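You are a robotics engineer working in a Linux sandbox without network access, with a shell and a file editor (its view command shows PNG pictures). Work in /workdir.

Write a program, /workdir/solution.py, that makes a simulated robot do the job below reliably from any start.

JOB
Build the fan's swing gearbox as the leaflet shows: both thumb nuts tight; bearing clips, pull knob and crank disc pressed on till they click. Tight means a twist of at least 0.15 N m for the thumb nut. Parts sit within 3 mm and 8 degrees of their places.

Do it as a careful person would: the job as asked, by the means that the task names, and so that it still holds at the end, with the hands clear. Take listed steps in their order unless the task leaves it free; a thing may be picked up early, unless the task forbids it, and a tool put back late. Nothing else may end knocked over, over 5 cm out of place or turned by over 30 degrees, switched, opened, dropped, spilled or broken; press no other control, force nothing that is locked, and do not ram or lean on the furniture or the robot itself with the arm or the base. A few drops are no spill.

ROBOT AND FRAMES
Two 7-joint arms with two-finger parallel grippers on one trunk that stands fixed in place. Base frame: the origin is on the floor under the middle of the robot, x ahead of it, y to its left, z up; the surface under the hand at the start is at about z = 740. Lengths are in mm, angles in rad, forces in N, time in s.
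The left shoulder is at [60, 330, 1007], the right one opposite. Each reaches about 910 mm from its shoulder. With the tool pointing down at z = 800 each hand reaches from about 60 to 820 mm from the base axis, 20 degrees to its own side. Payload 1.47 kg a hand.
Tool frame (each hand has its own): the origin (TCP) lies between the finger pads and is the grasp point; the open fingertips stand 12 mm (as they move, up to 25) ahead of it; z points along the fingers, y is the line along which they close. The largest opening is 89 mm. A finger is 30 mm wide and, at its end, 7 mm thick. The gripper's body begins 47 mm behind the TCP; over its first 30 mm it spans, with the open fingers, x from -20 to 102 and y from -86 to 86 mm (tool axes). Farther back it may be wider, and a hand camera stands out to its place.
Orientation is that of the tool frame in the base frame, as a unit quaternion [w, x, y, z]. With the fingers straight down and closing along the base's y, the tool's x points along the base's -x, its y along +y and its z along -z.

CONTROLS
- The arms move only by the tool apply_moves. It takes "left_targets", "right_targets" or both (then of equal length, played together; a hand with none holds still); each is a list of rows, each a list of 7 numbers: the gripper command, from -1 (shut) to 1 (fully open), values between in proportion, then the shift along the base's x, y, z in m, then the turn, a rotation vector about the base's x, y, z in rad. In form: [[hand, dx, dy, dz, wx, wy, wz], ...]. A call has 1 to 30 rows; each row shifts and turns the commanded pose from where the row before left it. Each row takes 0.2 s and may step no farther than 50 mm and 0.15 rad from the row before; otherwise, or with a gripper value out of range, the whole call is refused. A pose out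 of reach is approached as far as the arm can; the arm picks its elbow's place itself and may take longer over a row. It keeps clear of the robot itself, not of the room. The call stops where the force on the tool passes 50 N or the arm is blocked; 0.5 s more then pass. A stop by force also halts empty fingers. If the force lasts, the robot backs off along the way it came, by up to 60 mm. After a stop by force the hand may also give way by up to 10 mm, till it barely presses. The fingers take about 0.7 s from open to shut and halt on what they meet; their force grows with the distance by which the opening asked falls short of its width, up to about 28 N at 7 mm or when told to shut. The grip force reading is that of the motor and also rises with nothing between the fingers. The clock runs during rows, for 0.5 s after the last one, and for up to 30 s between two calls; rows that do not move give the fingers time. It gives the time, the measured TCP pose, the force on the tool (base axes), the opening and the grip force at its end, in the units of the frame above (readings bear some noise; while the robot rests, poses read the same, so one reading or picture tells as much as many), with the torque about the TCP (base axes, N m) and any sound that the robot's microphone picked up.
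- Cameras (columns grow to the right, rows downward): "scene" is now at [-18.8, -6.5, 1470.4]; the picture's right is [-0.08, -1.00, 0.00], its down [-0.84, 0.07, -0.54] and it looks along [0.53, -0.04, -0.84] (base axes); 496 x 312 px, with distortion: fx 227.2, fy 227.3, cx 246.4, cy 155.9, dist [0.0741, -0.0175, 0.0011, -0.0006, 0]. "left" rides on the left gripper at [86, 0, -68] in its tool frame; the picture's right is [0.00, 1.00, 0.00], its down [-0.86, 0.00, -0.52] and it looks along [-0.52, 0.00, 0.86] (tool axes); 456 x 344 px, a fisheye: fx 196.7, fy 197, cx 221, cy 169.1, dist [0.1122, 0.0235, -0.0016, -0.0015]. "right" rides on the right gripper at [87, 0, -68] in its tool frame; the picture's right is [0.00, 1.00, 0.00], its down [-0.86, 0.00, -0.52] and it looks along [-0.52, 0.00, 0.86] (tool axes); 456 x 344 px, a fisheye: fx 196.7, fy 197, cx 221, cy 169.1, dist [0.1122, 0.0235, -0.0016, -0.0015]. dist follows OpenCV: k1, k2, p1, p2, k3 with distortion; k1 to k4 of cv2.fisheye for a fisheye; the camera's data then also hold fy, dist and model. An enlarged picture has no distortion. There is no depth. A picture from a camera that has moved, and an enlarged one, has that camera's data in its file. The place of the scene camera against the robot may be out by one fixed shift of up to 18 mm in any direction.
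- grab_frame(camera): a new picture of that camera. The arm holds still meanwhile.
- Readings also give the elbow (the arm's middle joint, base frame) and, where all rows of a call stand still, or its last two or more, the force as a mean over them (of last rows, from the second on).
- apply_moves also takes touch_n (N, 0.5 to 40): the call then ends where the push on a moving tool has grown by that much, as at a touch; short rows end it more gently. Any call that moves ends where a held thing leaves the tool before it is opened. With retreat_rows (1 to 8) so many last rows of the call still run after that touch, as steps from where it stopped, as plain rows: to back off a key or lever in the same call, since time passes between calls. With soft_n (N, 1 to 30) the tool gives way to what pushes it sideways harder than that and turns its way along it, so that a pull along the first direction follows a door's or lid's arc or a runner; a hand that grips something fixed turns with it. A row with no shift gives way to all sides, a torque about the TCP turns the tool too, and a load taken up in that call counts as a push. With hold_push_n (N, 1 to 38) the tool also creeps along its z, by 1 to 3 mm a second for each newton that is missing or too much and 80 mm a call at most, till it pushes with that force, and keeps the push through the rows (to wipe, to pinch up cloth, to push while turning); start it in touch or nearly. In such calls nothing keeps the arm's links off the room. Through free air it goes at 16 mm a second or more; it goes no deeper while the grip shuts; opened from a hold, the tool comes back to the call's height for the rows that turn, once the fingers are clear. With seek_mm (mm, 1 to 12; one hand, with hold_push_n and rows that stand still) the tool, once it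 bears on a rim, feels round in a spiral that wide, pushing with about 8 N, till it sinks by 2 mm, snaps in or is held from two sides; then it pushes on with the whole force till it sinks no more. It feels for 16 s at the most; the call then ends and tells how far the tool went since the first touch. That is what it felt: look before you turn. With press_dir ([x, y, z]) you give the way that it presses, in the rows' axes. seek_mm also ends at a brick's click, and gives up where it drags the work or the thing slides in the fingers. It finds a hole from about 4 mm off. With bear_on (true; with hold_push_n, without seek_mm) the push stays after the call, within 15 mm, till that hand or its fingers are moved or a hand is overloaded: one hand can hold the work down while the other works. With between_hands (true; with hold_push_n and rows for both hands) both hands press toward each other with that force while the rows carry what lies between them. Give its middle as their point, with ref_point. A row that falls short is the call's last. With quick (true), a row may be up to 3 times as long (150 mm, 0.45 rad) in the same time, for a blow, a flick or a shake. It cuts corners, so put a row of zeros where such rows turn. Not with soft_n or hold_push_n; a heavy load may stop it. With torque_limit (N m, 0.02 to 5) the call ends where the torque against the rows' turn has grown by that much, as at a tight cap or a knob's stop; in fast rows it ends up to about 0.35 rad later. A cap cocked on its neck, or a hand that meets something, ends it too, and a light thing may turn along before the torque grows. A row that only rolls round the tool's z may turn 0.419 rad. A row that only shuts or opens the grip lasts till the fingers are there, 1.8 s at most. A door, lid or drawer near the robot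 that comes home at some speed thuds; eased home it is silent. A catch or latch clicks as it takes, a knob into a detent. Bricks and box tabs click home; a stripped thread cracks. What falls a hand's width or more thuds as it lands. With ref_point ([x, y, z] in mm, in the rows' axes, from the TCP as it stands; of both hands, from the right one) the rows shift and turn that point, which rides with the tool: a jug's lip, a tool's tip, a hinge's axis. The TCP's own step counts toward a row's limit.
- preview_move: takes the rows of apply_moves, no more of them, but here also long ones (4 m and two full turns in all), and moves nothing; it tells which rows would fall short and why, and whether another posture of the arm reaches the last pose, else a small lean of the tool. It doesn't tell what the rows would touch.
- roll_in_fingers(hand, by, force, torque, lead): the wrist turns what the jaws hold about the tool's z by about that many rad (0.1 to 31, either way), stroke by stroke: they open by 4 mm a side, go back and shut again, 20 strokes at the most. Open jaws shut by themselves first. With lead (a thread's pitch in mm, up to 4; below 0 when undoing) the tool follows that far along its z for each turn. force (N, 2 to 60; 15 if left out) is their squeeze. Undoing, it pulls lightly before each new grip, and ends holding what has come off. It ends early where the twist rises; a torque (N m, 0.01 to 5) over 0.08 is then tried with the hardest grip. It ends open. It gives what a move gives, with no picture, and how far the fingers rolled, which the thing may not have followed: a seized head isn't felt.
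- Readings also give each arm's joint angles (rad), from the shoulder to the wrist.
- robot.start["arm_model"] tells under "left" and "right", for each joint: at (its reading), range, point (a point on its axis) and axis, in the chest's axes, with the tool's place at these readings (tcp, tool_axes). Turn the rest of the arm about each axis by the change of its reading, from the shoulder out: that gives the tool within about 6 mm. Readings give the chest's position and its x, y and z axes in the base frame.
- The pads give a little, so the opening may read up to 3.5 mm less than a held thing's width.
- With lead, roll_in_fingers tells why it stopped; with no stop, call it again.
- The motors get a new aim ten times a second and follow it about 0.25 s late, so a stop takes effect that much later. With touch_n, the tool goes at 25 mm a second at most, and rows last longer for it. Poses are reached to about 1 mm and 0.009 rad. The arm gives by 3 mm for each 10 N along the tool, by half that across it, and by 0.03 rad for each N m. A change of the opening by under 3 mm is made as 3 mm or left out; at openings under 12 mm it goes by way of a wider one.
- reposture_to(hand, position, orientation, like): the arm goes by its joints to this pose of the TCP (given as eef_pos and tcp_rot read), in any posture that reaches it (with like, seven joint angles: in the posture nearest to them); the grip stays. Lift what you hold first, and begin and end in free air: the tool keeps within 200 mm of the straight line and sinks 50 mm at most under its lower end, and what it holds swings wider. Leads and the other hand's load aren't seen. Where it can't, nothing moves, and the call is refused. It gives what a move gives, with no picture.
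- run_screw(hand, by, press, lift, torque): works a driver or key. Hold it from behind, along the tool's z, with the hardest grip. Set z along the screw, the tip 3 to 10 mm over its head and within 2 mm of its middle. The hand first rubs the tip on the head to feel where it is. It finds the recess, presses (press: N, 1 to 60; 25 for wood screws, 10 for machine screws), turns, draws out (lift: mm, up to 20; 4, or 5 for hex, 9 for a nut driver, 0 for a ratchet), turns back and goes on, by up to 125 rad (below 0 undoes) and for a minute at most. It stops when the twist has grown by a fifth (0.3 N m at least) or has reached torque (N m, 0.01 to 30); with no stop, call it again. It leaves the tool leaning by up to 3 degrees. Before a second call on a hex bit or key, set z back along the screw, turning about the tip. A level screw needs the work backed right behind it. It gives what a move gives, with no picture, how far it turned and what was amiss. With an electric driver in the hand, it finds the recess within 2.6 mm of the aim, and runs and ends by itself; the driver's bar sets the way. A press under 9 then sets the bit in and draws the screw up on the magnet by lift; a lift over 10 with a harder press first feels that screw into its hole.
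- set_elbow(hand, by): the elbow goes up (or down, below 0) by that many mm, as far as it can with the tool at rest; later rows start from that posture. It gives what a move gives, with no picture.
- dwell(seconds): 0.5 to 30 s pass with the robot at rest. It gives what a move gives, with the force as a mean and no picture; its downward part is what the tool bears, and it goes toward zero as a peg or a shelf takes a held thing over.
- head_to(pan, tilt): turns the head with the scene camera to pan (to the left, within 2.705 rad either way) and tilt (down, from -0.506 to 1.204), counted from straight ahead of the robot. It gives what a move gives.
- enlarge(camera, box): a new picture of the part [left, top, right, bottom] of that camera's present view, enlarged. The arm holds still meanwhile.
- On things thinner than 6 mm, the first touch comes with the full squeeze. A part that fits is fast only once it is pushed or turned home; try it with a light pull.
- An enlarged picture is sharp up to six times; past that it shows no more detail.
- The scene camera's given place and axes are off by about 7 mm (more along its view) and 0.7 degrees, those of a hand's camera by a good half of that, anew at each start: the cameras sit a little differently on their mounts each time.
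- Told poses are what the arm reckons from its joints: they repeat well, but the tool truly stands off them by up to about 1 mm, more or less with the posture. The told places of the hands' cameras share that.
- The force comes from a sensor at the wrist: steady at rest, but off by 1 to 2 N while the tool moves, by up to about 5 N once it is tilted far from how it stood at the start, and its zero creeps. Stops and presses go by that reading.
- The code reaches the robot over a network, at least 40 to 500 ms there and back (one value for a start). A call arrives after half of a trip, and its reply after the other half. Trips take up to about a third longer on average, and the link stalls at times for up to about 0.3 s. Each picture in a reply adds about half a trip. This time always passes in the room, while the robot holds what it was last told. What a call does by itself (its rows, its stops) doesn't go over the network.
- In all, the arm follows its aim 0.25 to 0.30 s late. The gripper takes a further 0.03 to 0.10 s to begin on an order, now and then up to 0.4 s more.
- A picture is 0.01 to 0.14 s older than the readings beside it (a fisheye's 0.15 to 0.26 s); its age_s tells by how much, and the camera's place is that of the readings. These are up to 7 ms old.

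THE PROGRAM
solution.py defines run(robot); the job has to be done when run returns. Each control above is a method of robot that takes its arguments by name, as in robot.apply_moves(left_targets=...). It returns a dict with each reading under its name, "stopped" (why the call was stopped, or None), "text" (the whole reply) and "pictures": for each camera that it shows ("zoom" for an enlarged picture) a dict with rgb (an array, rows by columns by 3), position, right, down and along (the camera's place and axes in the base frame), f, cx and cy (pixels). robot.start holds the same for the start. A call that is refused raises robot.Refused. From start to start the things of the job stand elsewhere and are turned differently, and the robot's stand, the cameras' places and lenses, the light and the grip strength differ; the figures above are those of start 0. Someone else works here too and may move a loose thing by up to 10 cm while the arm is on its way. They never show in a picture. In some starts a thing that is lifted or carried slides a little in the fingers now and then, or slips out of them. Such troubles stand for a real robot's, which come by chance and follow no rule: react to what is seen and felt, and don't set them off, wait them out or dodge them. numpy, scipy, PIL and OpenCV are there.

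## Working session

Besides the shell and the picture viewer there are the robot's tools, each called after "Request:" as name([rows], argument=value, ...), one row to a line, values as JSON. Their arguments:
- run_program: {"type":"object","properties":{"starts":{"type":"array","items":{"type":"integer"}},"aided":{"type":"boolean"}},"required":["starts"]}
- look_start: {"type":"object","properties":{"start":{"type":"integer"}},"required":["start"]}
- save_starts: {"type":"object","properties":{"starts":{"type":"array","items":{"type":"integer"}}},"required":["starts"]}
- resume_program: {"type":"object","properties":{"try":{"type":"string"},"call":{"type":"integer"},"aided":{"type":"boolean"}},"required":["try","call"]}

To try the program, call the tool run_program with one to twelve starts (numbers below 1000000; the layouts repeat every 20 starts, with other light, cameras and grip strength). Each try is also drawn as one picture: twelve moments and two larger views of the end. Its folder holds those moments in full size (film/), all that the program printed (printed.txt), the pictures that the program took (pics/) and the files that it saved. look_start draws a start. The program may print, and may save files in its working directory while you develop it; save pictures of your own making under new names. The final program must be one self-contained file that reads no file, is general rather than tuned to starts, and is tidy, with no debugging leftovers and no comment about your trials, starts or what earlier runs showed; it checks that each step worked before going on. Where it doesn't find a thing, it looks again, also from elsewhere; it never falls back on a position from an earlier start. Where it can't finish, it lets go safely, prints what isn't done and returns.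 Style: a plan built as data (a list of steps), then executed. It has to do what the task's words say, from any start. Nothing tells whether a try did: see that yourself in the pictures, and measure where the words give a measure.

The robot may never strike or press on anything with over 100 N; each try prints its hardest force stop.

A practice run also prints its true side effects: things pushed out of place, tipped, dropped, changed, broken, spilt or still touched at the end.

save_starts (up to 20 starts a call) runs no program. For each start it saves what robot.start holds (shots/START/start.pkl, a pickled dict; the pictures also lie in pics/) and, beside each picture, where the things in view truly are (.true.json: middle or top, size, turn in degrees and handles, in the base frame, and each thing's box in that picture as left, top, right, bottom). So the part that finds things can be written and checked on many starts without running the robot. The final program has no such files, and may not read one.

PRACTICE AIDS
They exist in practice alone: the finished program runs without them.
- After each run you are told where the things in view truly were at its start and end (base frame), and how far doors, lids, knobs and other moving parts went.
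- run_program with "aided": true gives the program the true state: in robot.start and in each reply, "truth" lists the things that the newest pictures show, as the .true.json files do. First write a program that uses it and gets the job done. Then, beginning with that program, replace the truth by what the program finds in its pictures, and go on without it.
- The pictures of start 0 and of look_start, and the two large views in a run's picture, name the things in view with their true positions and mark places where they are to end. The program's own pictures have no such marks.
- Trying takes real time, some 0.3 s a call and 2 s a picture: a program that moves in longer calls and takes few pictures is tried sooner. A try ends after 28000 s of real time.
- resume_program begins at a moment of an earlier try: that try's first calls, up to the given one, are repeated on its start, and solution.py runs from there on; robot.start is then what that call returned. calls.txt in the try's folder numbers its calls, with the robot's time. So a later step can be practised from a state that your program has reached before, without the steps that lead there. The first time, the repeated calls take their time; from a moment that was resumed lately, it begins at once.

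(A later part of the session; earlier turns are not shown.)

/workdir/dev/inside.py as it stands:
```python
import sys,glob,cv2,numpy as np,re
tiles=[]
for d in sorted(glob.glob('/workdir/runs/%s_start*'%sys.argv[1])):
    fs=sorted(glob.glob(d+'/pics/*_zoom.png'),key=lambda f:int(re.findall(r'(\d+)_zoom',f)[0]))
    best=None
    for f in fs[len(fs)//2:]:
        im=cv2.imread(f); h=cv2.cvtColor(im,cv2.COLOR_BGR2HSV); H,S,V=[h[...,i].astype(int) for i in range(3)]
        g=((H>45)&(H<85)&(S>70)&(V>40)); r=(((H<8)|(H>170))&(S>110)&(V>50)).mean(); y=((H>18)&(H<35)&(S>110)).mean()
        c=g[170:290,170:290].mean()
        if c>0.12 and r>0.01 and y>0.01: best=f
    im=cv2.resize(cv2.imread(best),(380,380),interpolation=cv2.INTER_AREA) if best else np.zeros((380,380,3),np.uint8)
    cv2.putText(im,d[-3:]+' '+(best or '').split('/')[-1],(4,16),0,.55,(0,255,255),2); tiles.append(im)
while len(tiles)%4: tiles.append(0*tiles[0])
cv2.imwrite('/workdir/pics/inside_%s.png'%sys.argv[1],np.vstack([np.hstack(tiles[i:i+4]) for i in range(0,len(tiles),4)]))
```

Request:
run_program(starts=[452,453,454,455,456,457,458,459,460,461,462,463], aided=false)

```text
start 452: the program ran to its end; ended at 1992 s after 987 calls; force stops 0; side effects: none; picture: runs/051_start452/film.png
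truly, at the start (base frame, mm): steel worm middle [346.0, 89.0, 753.0], turned 3.0 degrees; long steel axle middle [612.0, 309.0, 775.0], turned -90.0 degrees; long steel axle middle [612.0, 265.0, 775.0], turned -90.0 degrees; white worm wheel middle [661.0, 300.0, 756.0], turned -168.0 degrees; yellow double gear middle [452.0, 384.0, 760.0], turned -89.0 degrees; gear spacer middle [361.0, 301.0, 756.0], turned 72.0 degrees; large red gear middle [402.0, -95.0, 757.0], turned -90.0 degrees; clutch sleeve middle [350.0, -177.0, 752.0], turned -17.0 degrees; gear cover middle [616.0, -151.0, 761.0], turned 16.0 degrees; bearing clip middle [409.0, -42.0, 752.0], turned 166.0 degrees; bearing clip middle [445.0, 149.0, 752.0], turned 88.0 degrees; thumb nut middle [536.0, -283.0, 754.0], turned 22.0 degrees; thumb nut middle [449.0, 25.0, 754.0], turned -106.0 degrees; pull knob middle [599.0, 52.0, 758.0], turned -32.0 degrees; crank disc middle [427.0, -209.0, 757.0], turned 78.0 degrees; blue work board middle [502.0, 50.0, 750.0], turned -90.0 degrees
truly, at the end (base frame, mm): steel worm middle [535.0, 99.0, 762.0], turned -92.0 degrees; long steel axle middle [532.0, 27.0, 777.0], turned 99.0 degrees; long steel axle middle [534.0, 78.0, 777.0], turned 76.0 degrees; white worm wheel middle [534.0, 78.0, 766.0], turned 8.0 degrees; yellow double gear middle [534.0, 54.0, 770.0], turned 139.0 degrees; gear spacer middle [533.0, 27.0, 766.0], turned -156.0 degrees; large red gear middle [533.0, 27.0, 779.0], turned 118.0 degrees; clutch sleeve middle [534.0, 77.0, 779.0], turned 154.0 degrees; gear cover middle [533.0, 52.0, 776.0], turned 88.0 degrees; bearing clip middle [516.0, 99.0, 768.0], turned 88.0 degrees; bearing clip middle [554.0, 98.0, 768.0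], turned -91.0 degrees; thumb nut middle [531.0, -19.0, 795.0], turned 120.0 degrees; thumb nut middle [536.0, 123.0, 795.0], turned 156.0 degrees; pull knob middle [534.0, 78.0, 804.0], turned 56.0 degrees; crank disc middle [533.0, 27.0, 798.0], turned -91.0 degrees; purple plug middle [593.0, 541.0, 746.0], turned 90.0 degrees

start 453: the program ran to its end; ended at 2567 s after 1194 calls; force stops 0; side effects: none; picture: runs/051_start453/film.png
truly, at the start (base frame, mm): steel worm middle [577.0, 382.0, 753.0], turned 52.0 degrees; long steel axle middle [662.0, 259.0, 775.0], turned -90.0 degrees; long steel axle middle [662.0, 215.0, 775.0], turned -90.0 degrees; white worm wheel middle [448.0, 356.0, 756.0], turned -95.0 degrees; yellow double gear middle [517.0, -7.0, 760.0], turned 123.0 degrees; gear spacer middle [383.0, 191.0, 756.0], turned 114.0 degrees; large red gear middle [452.0, -145.0, 757.0], turned -90.0 degrees; clutch sleeve middle [694.0, -27.0, 752.0], turned -36.0 degrees; gear cover middle [577.0, -304.0, 761.0], turned 47.0 degrees; bearing clip middle [651.0, 344.0, 752.0], turned 74.0 degrees; bearing clip middle [600.0, 116.0, 752.0], turned -116.0 degrees; thumb nut middle [466.0, 75.0, 754.0], turned 65.0 degrees; thumb nut middle [726.0, -232.0, 754.0], turned -137.0 degrees; pull knob middle [354.0, -106.0, 755.0], turned 164.0 degrees; crank disc middle [505.0, -174.0, 757.0], turned -67.0 degrees; blue work board middle [552.0, 0.0, 750.0], turned -90.0 degrees
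truly, at the end (base frame, mm): steel worm middle [589.0, 46.0, 762.0], turned -91.0 degrees; long steel axle middle [587.0, -26.0, 777.0], turned 61.0 degrees; white worm wheel middle [589.0, 25.0, 766.0], turned 31.0 degrees; yellow double gear middle [588.0, 1.0, 770.0], turned 100.0 degrees; gear spacer middle [588.0, -26.0, 766.0], turned 19.0 degrees; large red gear middle [588.0, -25.0, 779.0], turned 150.0 degrees; gear cover middle [588.0, -1.0, 776.0], turned 89.0 degrees; bearing clip middle [570.0, 47.0, 768.0], turned 89.0 degrees; bearing clip middle [608.0, 46.0, 768.0], turned -91.0 degrees; thumb nut middle [590.0, 71.0, 795.0], turned 65.0 degrees; thumb nut middle [586.0, -71.0, 795.0], turned 43.0 degrees; pull knob middle [589.0, 25.0, 804.0], turned -111.0 degrees; crank disc middle [587.0, -26.0, 798.0], turned -91.0 degrees; white plug middle [643.0, 575.0, 746.0], turned 90.0 degrees; red plug middle [643.0, 533.0, 746.0], turned 90.0 degrees; purple plug middle [643.0, 491.0, 746.0], turned 90.0 degrees
Trying to put on the second bearing clip: the bearing clip does not go into its seat.
Trying to put on the second bearing clip: the bearing clip slipped from the fingers.

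start 454: the program ran to its end; ended at 2005 s after 983 calls; force stops 0; side effects: none; picture: runs/051_start454/film.png
truly, at the start (base frame, mm): steel worm middle [360.0, -4.0, 753.0], turned 109.0 degrees; long steel axle middle [612.0, 259.0, 775.0], turned -90.0 degrees; short brass axle middle [612.0, 171.0, 765.0], turned -90.0 degrees; long steel axle middle [612.0, 215.0, 775.0], turned -90.0 degrees; white worm wheel middle [456.0, 80.0, 756.0], turned -60.0 degrees; yellow double gear middle [441.0, -28.0, 760.0], turned 180.0 degrees; gear spacer middle [636.0, 22.0, 756.0], turned 69.0 degrees; large red gear middle [402.0, -145.0, 757.0], turned -90.0 degrees; clutch sleeve middle [454.0, -313.0, 752.0], turned 36.0 degrees; gear cover middle [603.0, -147.0, 761.0], turned 168.0 degrees; bearing clip middle [313.0, 231.0, 746.0], turned -47.0 degrees; bearing clip middle [449.0, 150.0, 752.0], turned -24.0 degrees; thumb nut middle [336.0, -186.0, 754.0], turned 118.0 degrees; thumb nut middle [353.0, 78.0, 754.0], turned 71.0 degrees; pull knob middle [469.0, -183.0, 758.0], turned -100.0 degrees; crank disc middle [377.0, -337.0, 757.0], turned -8.0 degrees
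truly, at the end (base frame, mm): steel worm middle [536.0, 46.0, 762.0], turned -89.0 degrees; long steel axle middle [537.0, -26.0, 777.0], turned 117.0 degrees; long steel axle middle [536.0, 24.0, 777.0], turned 41.0 degrees; white worm wheel middle [536.0, 24.0, 766.0], turned 73.0 degrees; yellow double gear middle [537.0, 1.0, 770.0], turned -5.0 degrees; gear spacer middle [537.0, -26.0, 766.0], turned -21.0 degrees; large red gear middle [537.0, -26.0, 779.0], turned -130.0 degrees; clutch sleeve middle [536.0, 25.0, 779.0], turned 155.0 degrees; gear cover middle [537.0, -1.0, 776.0], turned -89.0 degrees; bearing clip middle [517.0, 45.0, 768.0], turned 91.0 degrees; bearing clip middle [555.0, 46.0, 768.0], turned -89.0 degrees; thumb nut middle [538.0, -72.0, 795.0], turned -115.0 degrees; thumb nut middle [536.0, 70.0, 795.0], turned -170.0 degrees; pull knob middle [536.0, 25.0, 804.0], turned -31.0 degrees; crank disc middle [537.0, -26.0, 798.0], turned -89.0 degrees; white plug middle [593.0, 575.0, 746.0], turned 90.0 degrees

start 455: the program ran to its end; ended at 2162 s after 1048 calls; force stops 0; side effects: none; picture: runs/051_start455/film.png
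truly, at the start (base frame, mm): steel worm middle [417.0, 92.0, 753.0], turned -71.0 degrees; long steel axle middle [562.0, 259.0, 775.0], turned -90.0 degrees; short brass axle middle [562.0, 171.0, 765.0], turned -90.0 degrees; long steel axle middle [562.0, 215.0, 775.0], turned -90.0 degrees; white worm wheel middle [616.0, 170.0, 756.0], turned 177.0 degrees; yellow double gear middle [450.0, 176.0, 760.0], turned -153.0 degrees; gear spacer middle [624.0, 52.0, 756.0], turned 122.0 degrees; large red gear middle [352.0, -145.0, 757.0], turned -90.0 degrees; clutch sleeve middle [633.0, -88.0, 749.0], turned 57.0 degrees; gear cover middle [488.0, -323.0, 761.0], turned 58.0 degrees; bearing clip middle [499.0, 401.0, 746.0], turned 175.0 degrees; bearing clip middle [617.0, 122.0, 752.0], turned 43.0 degrees; thumb nut middle [513.0, -195.0, 754.0], turned -20.0 degrees; thumb nut middle [597.0, -256.0, 754.0], turned 125.0 degrees; pull knob middle [310.0, -349.0, 758.0], turned -3.0 degrees; crank disc middle [575.0, -97.0, 757.0], turned 82.0 degrees
truly, at the end (base frame, mm): steel worm middle [486.0, 44.0, 762.0], turned -92.0 degrees; long steel axle middle [485.0, -28.0, 777.0], turned 138.0 degrees; long steel axle middle [486.0, 23.0, 777.0], turned -103.0 degrees; white worm wheel middle [486.0, 23.0, 766.0], turned 72.0 degrees; yellow double gear middle [486.0, -1.0, 770.0], turned 15.0 degrees; gear spacer middle [485.0, -28.0, 766.0], turned -100.0 degrees; large red gear middle [485.0, -28.0, 779.0], turned 147.0 degrees; clutch sleeve middle [486.0, 23.0, 779.0], turned 1.0 degrees; gear cover middle [485.0, -2.0, 776.0], turned 88.0 degrees; bearing clip middle [468.0, 45.0, 768.0], turned 88.0 degrees; bearing clip middle [506.0, 43.0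, 768.0], turned -92.0 degrees; thumb nut middle [488.0, 68.0, 795.0], turned 49.0 degrees; thumb nut middle [484.0, -73.0, 795.0], turned -112.0 degrees; pull knob middle [486.0, 23.0, 804.0], turned -58.0 degrees; crank disc middle [485.0, -28.0, 798.0], turned -91.0 degrees; white plug middle [543.0, 575.0, 746.0], turned 90.0 degrees

start 456: the program ran to its end; ended at 2070 s after 982 calls; force stops 0; side effects: none; picture: runs/051_start456/film.png
truly, at the start (base frame, mm): steel worm middle [658.0, -31.0, 753.0], turned -107.0 degrees; long steel axle middle [612.0, 309.0, 775.0], turned -90.0 degrees; long steel axle middle [612.0, 265.0, 775.0], turned -90.0 degrees; white worm wheel middle [490.0, 421.0, 756.0], turned -40.0 degrees; yellow double gear middle [356.0, 261.0, 760.0], turned -30.0 degrees; gear spacer middle [392.0, 89.0, 756.0], turned 102.0 degrees; large red gear middle [402.0, -95.0, 757.0], turned -90.0 degrees; clutch sleeve middle [459.0, -337.0, 752.0], turned 125.0 degrees; gear cover middle [556.0, -142.0, 761.0], turned 88.0 degrees; bearing clip middle [690.0, 248.0, 744.0], turned -64.0 degrees; bearing clip middle [466.0, 298.0, 752.0], turned 17.0 degrees; thumb nut middle [450.0, 87.0, 754.0], turned 151.0 degrees; thumb nut middle [665.0, -154.0, 754.0], turned 146.0 degrees; pull knob middle [309.0, -105.0, 750.0], turned 148.0 degrees; crank disc middle [321.0, -290.0, 755.0], turned -48.0 degrees; gear case middle [537.0, 50.0, 774.0], turned -90.0 degrees
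truly, at the end (base frame, mm): steel worm middle [538.0, 99.0, 762.0], turned -92.0 degrees; long steel axle middle [535.0, 27.0, 777.0], turned 90.0 degrees; white worm wheel middle [537.0, 78.0, 766.0], turned 16.0 degrees; yellow double gear middle [536.0, 54.0, 770.0], turned -167.0 degrees; gear spacer middle [535.0, 27.0, 766.0], turned 157.0 degrees; large red gear middle [535.0, 27.0, 779.0], turned -44.0 degrees; clutch sleeve middle [537.0, 78.0, 779.0], turned -135.0 degrees; gear cover middle [536.0, 53.0, 776.0], turned -93.0 degrees; bearing clip middle [557.0, 99.0, 768.0], turned -92.0 degrees; thumb nut middle [539.0, 124.0, 795.0], turned -115.0 degrees; thumb nut middle [533.0, -18.0, 795.0], turned -144.0 degrees; pull knob middle [537.0, 78.0, 804.0], turned -88.0 degrees; crank disc middle [535.0, 27.0, 798.0], turned -94.0 degrees; purple plug middle [593.0, 541.0, 746.0], turned 90.0 degrees; red plug middle [593.0, 583.0, 746.0], turned 90.0 degrees; white plug middle [593.0, 625.0, 746.0], turned 90.0 degrees

start 457: the program ran to its end; ended at 2472 s after 1099 calls; force stops 0; side effects: none; picture: runs/051_start457/film.png
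truly, at the start (base frame, mm): steel worm middle [380.0, 36.0, 753.0], turned -112.0 degrees; long steel axle middle [612.0, 159.0, 775.0], turned -90.0 degrees; short brass axle middle [612.0, 71.0, 765.0], turned -90.0 degrees; long steel axle middle [612.0, 115.0, 775.0], turned -90.0 degrees; white worm wheel middle [481.0, 203.0, 756.0], turned -105.0 degrees; yellow double gear middle [444.0, -123.0, 760.0], turned 30.0 degrees; gear spacer middle [311.0, 95.0, 746.0], turned -87.0 degrees; large red gear middle [402.0, -245.0, 757.0], turned -90.0 degrees; clutch sleeve middle [510.0, -277.0, 752.0], turned 170.0 degrees; gear cover middle [622.0, -298.0, 761.0], turned -18.0 degrees; bearing clip middle [574.0, 218.0, 752.0], turned -52.0 degrees; bearing clip middle [411.0, 203.0, 752.0], turned -109.0 degrees; thumb nut middle [366.0, -437.0, 754.0], turned -4.0 degrees; thumb nut middle [560.0, -207.0, 754.0], turned 12.0 degrees; pull knob middle [695.0, -207.0, 750.0], turned -30.0 degrees; crank disc middle [633.0, -196.0, 757.0], turned 118.0 degrees
truly, at the end (base frame, mm): steel worm middle [538.0, -54.0, 762.0], turned 88.0 degrees; long steel axle middle [536.0, -126.0, 777.0], turned 40.0 degrees; long steel axle middle [537.0, -75.0, 777.0], turned 80.0 degrees; white worm wheel middle [538.0, -75.0, 766.0], turned 36.0 degrees; yellow double gear middle [537.0, -99.0, 770.0], turned 171.0 degrees; gear spacer middle [536.0, -126.0, 766.0], turned -160.0 degrees; large red gear middle [536.0, -126.0, 779.0], turned -72.0 degrees; clutch sleeve middle [538.0, -75.0, 779.0], turned -104.0 degrees; gear cover middle [537.0, -101.0, 776.0], turned 88.0 degrees; bearing clip middle [557.0, -54.0, 768.0], turned -92.0 degrees; bearing clip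 middle [519.0, -53.0, 768.0], turned 88.0 degrees; thumb nut middle [535.0, -171.0, 795.0], turned -100.0 degrees; thumb nut middle [539.0, -29.0, 795.0], turned -5.0 degrees; pull knob middle [538.0, -75.0, 804.0], turned -13.0 degrees; crank disc middle [536.0, -126.0, 798.0], turned -91.0 degrees; white plug middle [593.0, 475.0, 746.0], turned 90.0 degrees
Trying to put on the second bearing clip: the bearing clip is not where it was.
Trying to put on the cover: the gear cover slipped from the fingers.
Trying to put on the second thumb nut: the thumb nut slipped from the fingers.

start 458: the program ran to its end; ended at 2231 s after 1016 calls; force stops 0; side effects: none; picture: runs/051_start458/film.png
truly, at the start (base frame, mm): steel worm middle [637.0, 303.0, 753.0], turned 13.0 degrees; long steel axle middle [612.0, 259.0, 775.0], turned -90.0 degrees; long steel axle middle [612.0, 215.0, 775.0], turned -90.0 degrees; white worm wheel middle [407.0, 350.0, 756.0], turned -67.0 degrees; yellow double gear middle [620.0, 26.0, 760.0], turned -68.0 degrees; gear spacer middle [334.0, 280.0, 756.0], turned -59.0 degrees; large red gear middle [402.0, -145.0, 757.0], turned -90.0 degrees; clutch sleeve middle [662.0, -274.0, 752.0], turned -39.0 degrees; gear cover middle [425.0, 3.0, 761.0], turned -109.0 degrees; bearing clip middle [528.0, 343.0, 752.0], turned -88.0 degrees; bearing clip middle [315.0, 243.0, 744.0], turned 33.0 degrees; thumb nut middle [637.0, -239.0, 754.0], turned 89.0 degrees; thumb nut middle [313.0, -236.0, 746.0], turned 45.0 degrees; pull knob middle [572.0, -275.0, 758.0], turned 1.0 degrees; crank disc middle [444.0, -356.0, 757.0], turned 164.0 degrees; gear case middle [537.0, 0.0, 774.0], turned -90.0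 degrees
truly, at the end (base frame, mm): steel worm middle [538.0, 44.0, 762.0], turned 88.0 degrees; long steel axle middle [536.0, -28.0, 777.0], turned 151.0 degrees; white worm wheel middle [538.0, 23.0, 766.0], turned -106.0 degrees; yellow double gear middle [537.0, -1.0, 770.0], turned -94.0 degrees; gear spacer middle [536.0, -28.0, 766.0], turned 165.0 degrees; large red gear middle [536.0, -28.0, 779.0], turned 99.0 degrees; clutch sleeve middle [538.0, 23.0, 779.0], turned 84.0 degrees; gear cover middle [536.0, -3.0, 776.0], turned 88.0 degrees; bearing clip middle [557.0, 43.0, 768.0], turned -91.0 degrees; bearing clip middle [519.0, 44.0, 768.0], turned 89.0 degrees; thumb nut middle [539.0, 68.0, 795.0], turned -125.0 degrees; thumb nut middle [535.0, -74.0, 795.0], turned -170.0 degrees; pull knob middle [538.0, 23.0, 804.0], turned -57.0 degrees; crank disc middle [536.0, -28.0, 798.0], turned -92.0 degrees; white plug middle [593.0, 575.0, 746.0], turned 90.0 degrees; red plug middle [593.0, 533.0, 746.0], turned 90.0 degrees
Trying to lay the worm in its bearings: the steel worm is not where it was.

start 459: the program ran to its end; ended at 2098 s after 1001 calls; force stops 0; side effects: none; picture: runs/051_start459/film.png
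truly, at the start (base frame, mm): steel worm middle [507.0, 22.0, 753.0], turned 109.0 degrees; long steel axle middle [712.0, 259.0, 775.0], turned -90.0 degrees; long steel axle middle [712.0, 215.0, 775.0], turned -90.0 degrees; white worm wheel middle [499.0, 350.0, 756.0], turned -164.0 degrees; yellow double gear middle [452.0, 116.0, 760.0], turned 65.0 degrees; gear spacer middle [582.0, 193.0, 756.0], turned 173.0 degrees; large red gear middle [502.0, -145.0, 757.0], turned -90.0 degrees; clutch sleeve middle [453.0, -327.0, 752.0], turned -115.0 degrees; gear cover middle [765.0, -69.0, 761.0], turned -100.0 degrees; bearing clip middle [646.0, 338.0, 752.0], turned -116.0 degrees; bearing clip middle [510.0, -37.0, 752.0], turned -49.0 degrees; thumb nut middle [413.0, -24.0, 746.0], turned 104.0 degrees; thumb nut middle [414.0, -208.0, 746.0], turned 7.0 degrees; pull knob middle [549.0, -234.0, 758.0], turned 0.0 degrees; crank disc middle [637.0, -154.0, 757.0], turned -44.0 degrees; blue work board middle [602.0, 0.0, 750.0], turned -90.0 degrees
truly, at the end (base frame, mm): steel worm middle [638.0, 46.0, 762.0], turned 89.0 degrees; long steel axle middle [636.0, -26.0, 777.0], turned -91.0 degrees; white worm wheel middle [637.0, 25.0, 766.0], turned -75.0 degrees; yellow double gear middle [637.0, 1.0, 770.0], turned -45.0 degrees; gear spacer middle [637.0, -26.0, 766.0], turned -95.0 degrees; large red gear middle [637.0, -26.0, 779.0], turned -91.0 degrees; clutch sleeve middle [638.0, 25.0, 779.0], turned -63.0 degrees; gear cover middle [637.0, 0.0, 776.0], turned -91.0 degrees; bearing clip middle [619.0, 46.0, 768.0], turned -90.0 degrees; bearing clip middle [657.0, 46.0, 768.0], turned -91.0 degrees; thumb nut middle [638.0, 71.0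, 795.0], turned 59.0 degrees; thumb nut middle [636.0, -71.0, 795.0], turned 89.0 degrees; pull knob middle [637.0, 25.0, 804.0], turned -66.0 degrees; crank disc middle [637.0, -26.0, 798.0], turned -91.0 degrees; white plug middle [693.0, 575.0, 746.0], turned 90.0 degrees; red plug middle [693.0, 533.0, 746.0], turned 90.0 degrees
Trying to put on the first bearing clip: the bearing clip slipped from the fingers.
Trying to put on the first thumb nut: the thumb nut slipped from the fingers.

start 460: the program ran to its end; ended at 2414 s after 1034 calls; force stops 0; side effects: none; picture: runs/051_start460/film.png
truly, at the start (base frame, mm): steel worm middle [498.0, 210.0, 753.0], turned -137.0 degrees; long steel axle middle [562.0, 209.0, 775.0], turned -90.0 degrees; long steel axle middle [562.0, 165.0, 775.0], turned -90.0 degrees; white worm wheel middle [298.0, -33.0, 756.0], turned 173.0 degrees; yellow double gear middle [418.0, 13.0, 760.0], turned 26.0 degrees; gear spacer middle [418.0, 80.0, 756.0], turned -167.0 degrees; large red gear middle [352.0, -195.0, 757.0], turned -90.0 degrees; clutch sleeve middle [271.0, 23.0, 749.0], turned -90.0 degrees; gear cover middle [464.0, -275.0, 761.0], turned -8.0 degrees; bearing clip middle [412.0, -119.0, 752.0], turned -126.0 degrees; bearing clip middle [513.0, 323.0, 752.0], turned -143.0 degrees; thumb nut middle [640.0, -142.0, 746.0], turned -89.0 degrees; thumb nut middle [552.0, -36.0, 754.0], turned 124.0 degrees; pull knob middle [324.0, -102.0, 758.0], turned -137.0 degrees; crank disc middle [571.0, -134.0, 757.0], turned -93.0 degrees; gear case middle [487.0, -50.0, 774.0], turned -90.0 degrees
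truly, at the end (base frame, mm): steel worm middle [488.0, -5.0, 762.0], turned 88.0 degrees; long steel axle middle [487.0, -78.0, 777.0], turned -155.0 degrees; white worm wheel middle [488.0, -27.0, 766.0], turned 12.0 degrees; yellow double gear middle [487.0, -51.0, 770.0], turned 160.0 degrees; gear spacer middle [487.0, -78.0, 766.0], turned -171.0 degrees; large red gear middle [487.0, -78.0, 779.0], turned 142.0 degrees; clutch sleeve middle [488.0, -27.0, 779.0], turned 23.0 degrees; gear cover middle [488.0, -53.0, 776.0], turned 88.0 degrees; bearing clip middle [508.0, -6.0, 768.0], turned -91.0 degrees; bearing clip middle [470.0, -5.0, 768.0], turned 88.0 degrees; thumb nut middle [485.0, -123.0, 795.0], turned 169.0 degrees; thumb nut middle [490.0, 19.0, 795.0], turned -29.0 degrees; pull knob middle [488.0, -27.0, 804.0], turned -39.0 degrees; crank disc middle [487.0, -78.0, 798.0], turned -91.0 degrees; white plug middle [543.0, 525.0, 746.0], turned 90.0 degrees; red plug middle [543.0, 483.0, 746.0], turned 90.0 degrees
Trying to put on the worm wheel: the white worm wheel slipped from the fingers.
Trying to put on the first thumb nut: the thumb nut slipped from the fingers.

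start 461: the program ran to its end; ended at 2562 s after 1054 calls; force stops 0; side effects: none; picture: runs/051_start461/film.png
truly, at the start (base frame, mm): steel worm middle [446.0, 81.0, 753.0], turned -109.0 degrees; long steel axle middle [612.0, 309.0, 775.0], turned -90.0 degrees; long steel axle middle [612.0, 265.0, 775.0], turned -90.0 degrees; white worm wheel middle [632.0, 32.0, 756.0], turned 45.0 degrees; yellow double gear middle [692.0, 166.0, 752.0], turned -18.0 degrees; gear spacer middle [432.0, 423.0, 756.0], turned -83.0 degrees; large red gear middle [402.0, -95.0, 757.0], turned -90.0 degrees; clutch sleeve middle [313.0, 16.0, 747.0], turned -85.0 degrees; gear cover middle [587.0, -175.0, 761.0], turned -90.0 degrees; bearing clip middle [668.0, 309.0, 752.0], turned 151.0 degrees; bearing clip middle [352.0, 201.0, 752.0], turned -146.0 degrees; thumb nut middle [644.0, -146.0, 754.0], turned 168.0 degrees; thumb nut middle [320.0, -289.0, 750.0], turned 69.0 degrees; pull knob middle [456.0, -211.0, 758.0], turned -102.0 degrees; crank disc middle [514.0, -98.0, 757.0], turned 89.0 degrees; blue work board middle [502.0, 50.0, 750.0], turned -90.0 degrees
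truly, at the end (base frame, mm): steel worm middle [538.0, 98.0, 762.0], turned -91.0 degrees; long steel axle middle [537.0, 26.0, 777.0], turned 78.0 degrees; white worm wheel middle [538.0, 77.0, 766.0], turned 178.0 degrees; yellow double gear middle [538.0, 54.0, 770.0], turned -109.0 degrees; gear spacer middle [537.0, 27.0, 766.0], turned 85.0 degrees; large red gear middle [537.0, 27.0, 779.0], turned 15.0 degrees; clutch sleeve middle [538.0, 78.0, 779.0], turned 67.0 degrees; gear cover middle [538.0, 52.0, 776.0], turned 89.0 degrees; bearing clip middle [557.0, 98.0, 768.0], turned 89.0 degrees; thumb nut middle [538.0, 123.0, 795.0], turned -88.0 degrees; thumb nut middle [537.0, -19.0, 795.0], turned 25.0 degrees; pull knob middle [538.0, 77.0, 804.0], turned -64.0 degrees; crank disc middle [537.0, 26.0, 798.0], turned -91.0 degrees; purple plug middle [593.0, 541.0, 746.0], turned 90.0 degrees; red plug middle [593.0, 583.0, 746.0], turned 90.0 degrees; white plug middle [593.0, 625.0, 746.0], turned 90.0 degrees
Trying to lay the worm in its bearings: the steel worm slipped from the fingers.
Trying to put on the worm wheel: the white worm wheel is not where it was.

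start 462: the program ran to its end; ended at 2358 s after 1047 calls; force stops 0; side effects: none; picture: runs/051_start462/film.png
truly, at the start (base frame, mm): steel worm middle [694.0, 261.0, 745.0], turned -5.0 degrees; long steel axle middle [612.0, 209.0, 775.0], turned -90.0 degrees; long steel axle middle [612.0, 165.0, 775.0], turned -90.0 degrees; white worm wheel middle [410.0, -7.0, 756.0], turned -66.0 degrees; yellow double gear middle [567.0, 135.0, 760.0], turned 158.0 degrees; gear spacer middle [648.0, 88.0, 756.0], turned 60.0 degrees; large red gear middle [402.0, -195.0, 757.0], turned -90.0 degrees; clutch sleeve middle [505.0, -356.0, 752.0], turned 93.0 degrees; gear cover middle [610.0, -355.0, 761.0], turned 171.0 degrees; bearing clip middle [412.0, 222.0, 752.0], turned -107.0 degrees; bearing clip middle [515.0, 216.0, 752.0], turned -55.0 degrees; thumb nut middle [510.0, -246.0, 754.0], turned -46.0 degrees; thumb nut middle [440.0, -350.0, 754.0], turned -7.0 degrees; pull knob middle [378.0, -65.0, 758.0], turned 64.0 degrees; crank disc middle [600.0, -156.0, 757.0], turned -80.0 degrees; gear case middle [537.0, -50.0, 774.0], turned -90.0 degrees
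truly, at the end (base frame, mm): steel worm middle [538.0, -5.0, 762.0], turned 89.0 degrees; long steel axle middle [537.0, -76.0, 777.0], turned 0.0 degrees; long steel axle middle [538.0, -25.0, 777.0], turned 105.0 degrees; white worm wheel middle [538.0, -26.0, 766.0], turned -70.0 degrees; yellow double gear middle [538.0, -50.0, 770.0], turned -82.0 degrees; gear spacer middle [537.0, -76.0, 766.0], turned -31.0 degrees; large red gear middle [537.0, -76.0, 779.0], turned 49.0 degrees; clutch sleeve middle [538.0, -25.0, 779.0], turned 93.0 degrees; gear cover middle [538.0, -51.0, 776.0], turned -91.0 degrees; bearing clip middle [519.0, -4.0, 768.0], turned 89.0 degrees; bearing clip middle [557.0, -5.0, 768.0], turned -91.0 degrees; thumb nut middle [539.0, 20.0, 795.0], turned 175.0 degrees; thumb nut middle [536.0, -122.0, 795.0], turned 65.0 degrees; pull knob middle [538.0, -25.0, 804.0], turned -50.0 degrees; crank disc middle [537.0, -76.0, 798.0], turned -90.0 degrees; white plug middle [593.0, 525.0, 746.0], turned 90.0 degrees
Trying to put on the second bearing clip: the bearing clip slipped from the fingers.
Trying to put on the worm wheel: the white worm wheel is not where it was.

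start 463: the program ran to its end; ended at 2214 s after 1058 calls; force stops 0; side effects: none; picture: runs/051_start463/film.png
truly, at the start (base frame, mm): steel worm middle [468.0, 38.0, 753.0], turned -139.0 degrees; long steel axle middle [662.0, 259.0, 775.0], turned -90.0 degrees; long steel axle middle [662.0, 215.0, 775.0], turned -90.0 degrees; white worm wheel middle [715.0, 29.0, 756.0], turned 140.0 degrees; yellow double gear middle [514.0, -100.0, 760.0], turned 36.0 degrees; gear spacer middle [614.0, 375.0, 756.0], turned -88.0 degrees; large red gear middle [452.0, -145.0, 757.0], turned -90.0 degrees; gear cover middle [609.0, -305.0, 761.0], turned -98.0 degrees; bearing clip middle [414.0, 244.0, 752.0], turned 16.0 degrees; bearing clip middle [554.0, 338.0, 752.0], turned 74.0 degrees; thumb nut middle [515.0, -373.0, 754.0], turned 131.0 degrees; thumb nut middle [390.0, -326.0, 754.0], turned -156.0 degrees; pull knob middle [518.0, -42.0, 758.0], turned 75.0 degrees; crank disc middle [403.0, -103.0, 757.0], turned 3.0 degrees; blue work board middle [552.0, 0.0, 750.0], turned -90.0 degrees; gear case middle [587.0, 0.0, 774.0], turned -90.0 degrees
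truly, at the end (base frame, mm): steel worm middle [589.0, 48.0, 762.0], turned 89.0 degrees; long steel axle middle [589.0, -23.0, 777.0], turned 164.0 degrees; long steel axle middle [589.0, 28.0, 777.0], turned 163.0 degrees; white worm wheel middle [589.0, 27.0, 766.0], turned 31.0 degrees; yellow double gear middle [589.0, 4.0, 770.0], turned -55.0 degrees; gear spacer middle [588.0, -23.0, 766.0], turned 91.0 degrees; large red gear middle [588.0, -24.0, 779.0], turned 138.0 degrees; gear cover middle [589.0, 2.0, 776.0], turned 89.0 degrees; bearing clip middle [608.0, 48.0, 768.0], turned -91.0 degrees; bearing clip middle [570.0, 49.0, 768.0], turned 89.0 degrees; thumb nut middle [588.0, -69.0, 795.0], turned -23.0 degrees; thumb nut middle [590.0, 73.0, 795.0], turned 70.0 degrees; pull knob middle [589.0, 28.0, 804.0], turned -72.0 degrees; crank disc middle [588.0, -23.0, 798.0], turned -91.0 degrees; white plug middle [643.0, 575.0, 746.0], turned 90.0 degrees; red plug middle [643.0, 533.0, 746.0], turned 90.0 degrees
```

```bash
cd /workdir && python3 dev/inside.py 051 && cmp solution.py bak/solution_050.py && cmp solution.py runs/051_start463/solution.py && echo same; for p in "slipped" "does not go" "not where" "Stopped"; do echo "$p: $(cat runs/05[01]_start*/printed.txt | grep -c "$p") in $(grep -l "$p" runs/05[01]_start*/printed.txt | wc -l) tries"; done; cat runs/05[01]_start*/printed.txt | wc -l
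```

```text
same
slipped: 15 in 11 tries
does not go: 2 in 2 tries
not where: 7 in 7 tries
Stopped: 0 in 0 tries
24
```

View /workdir/pics/inside_051.png

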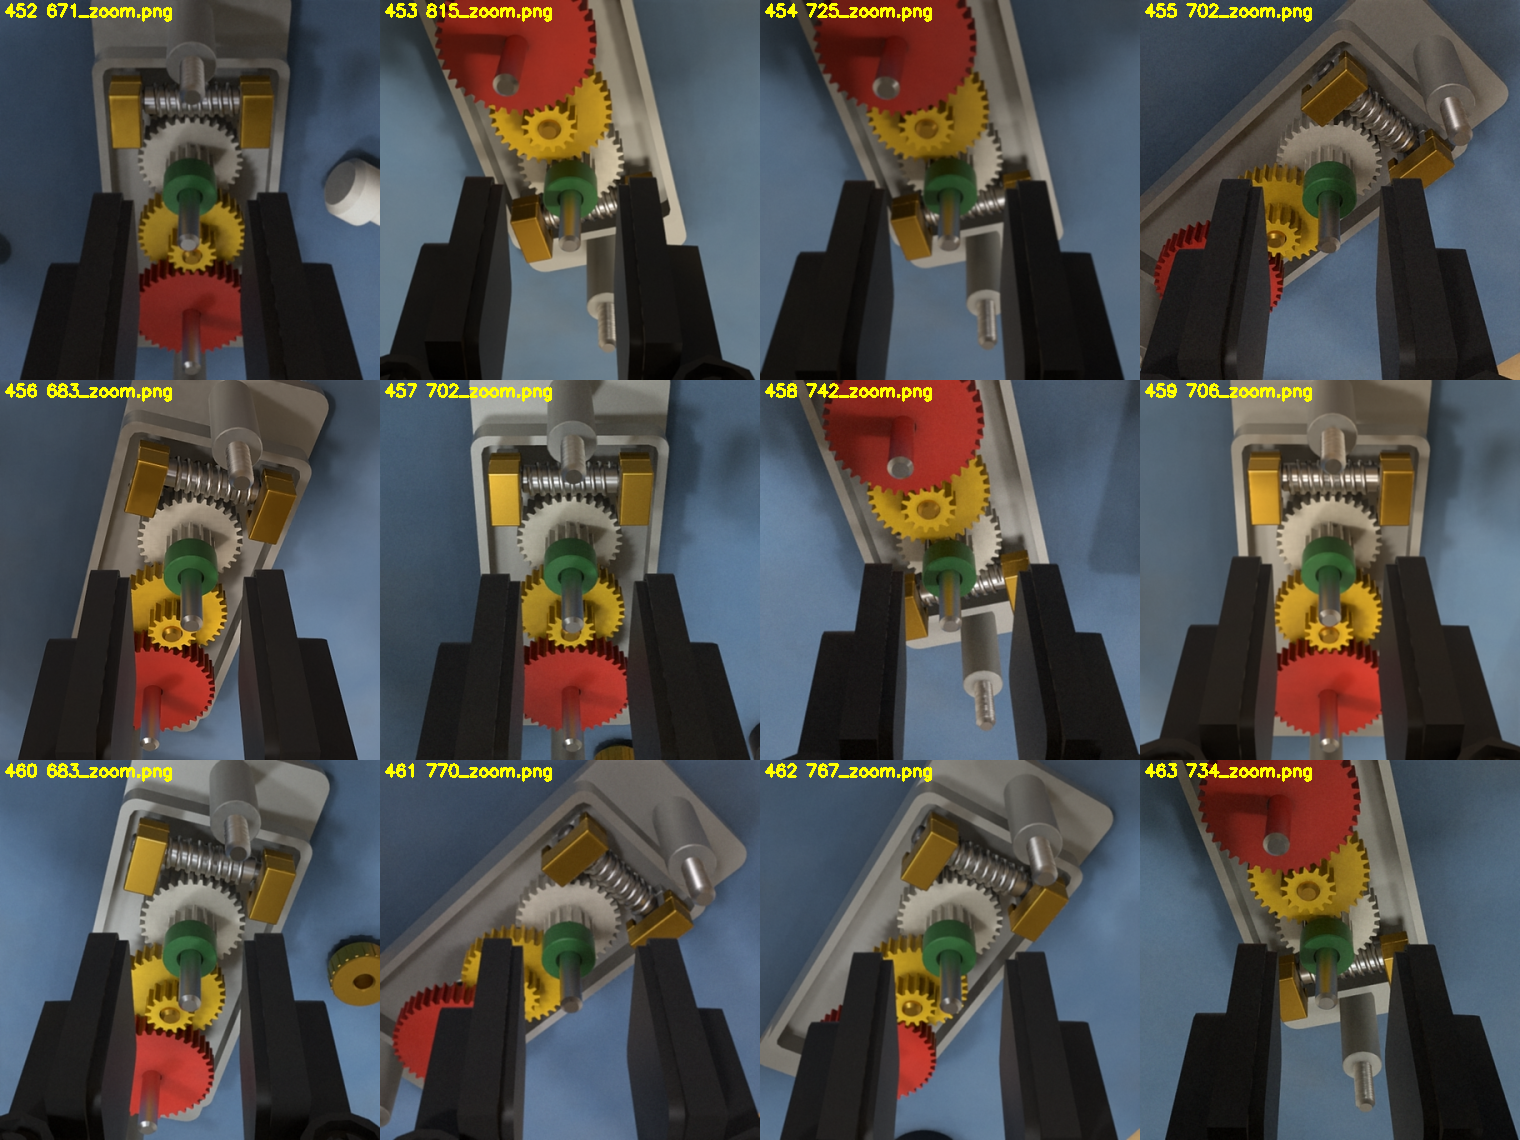

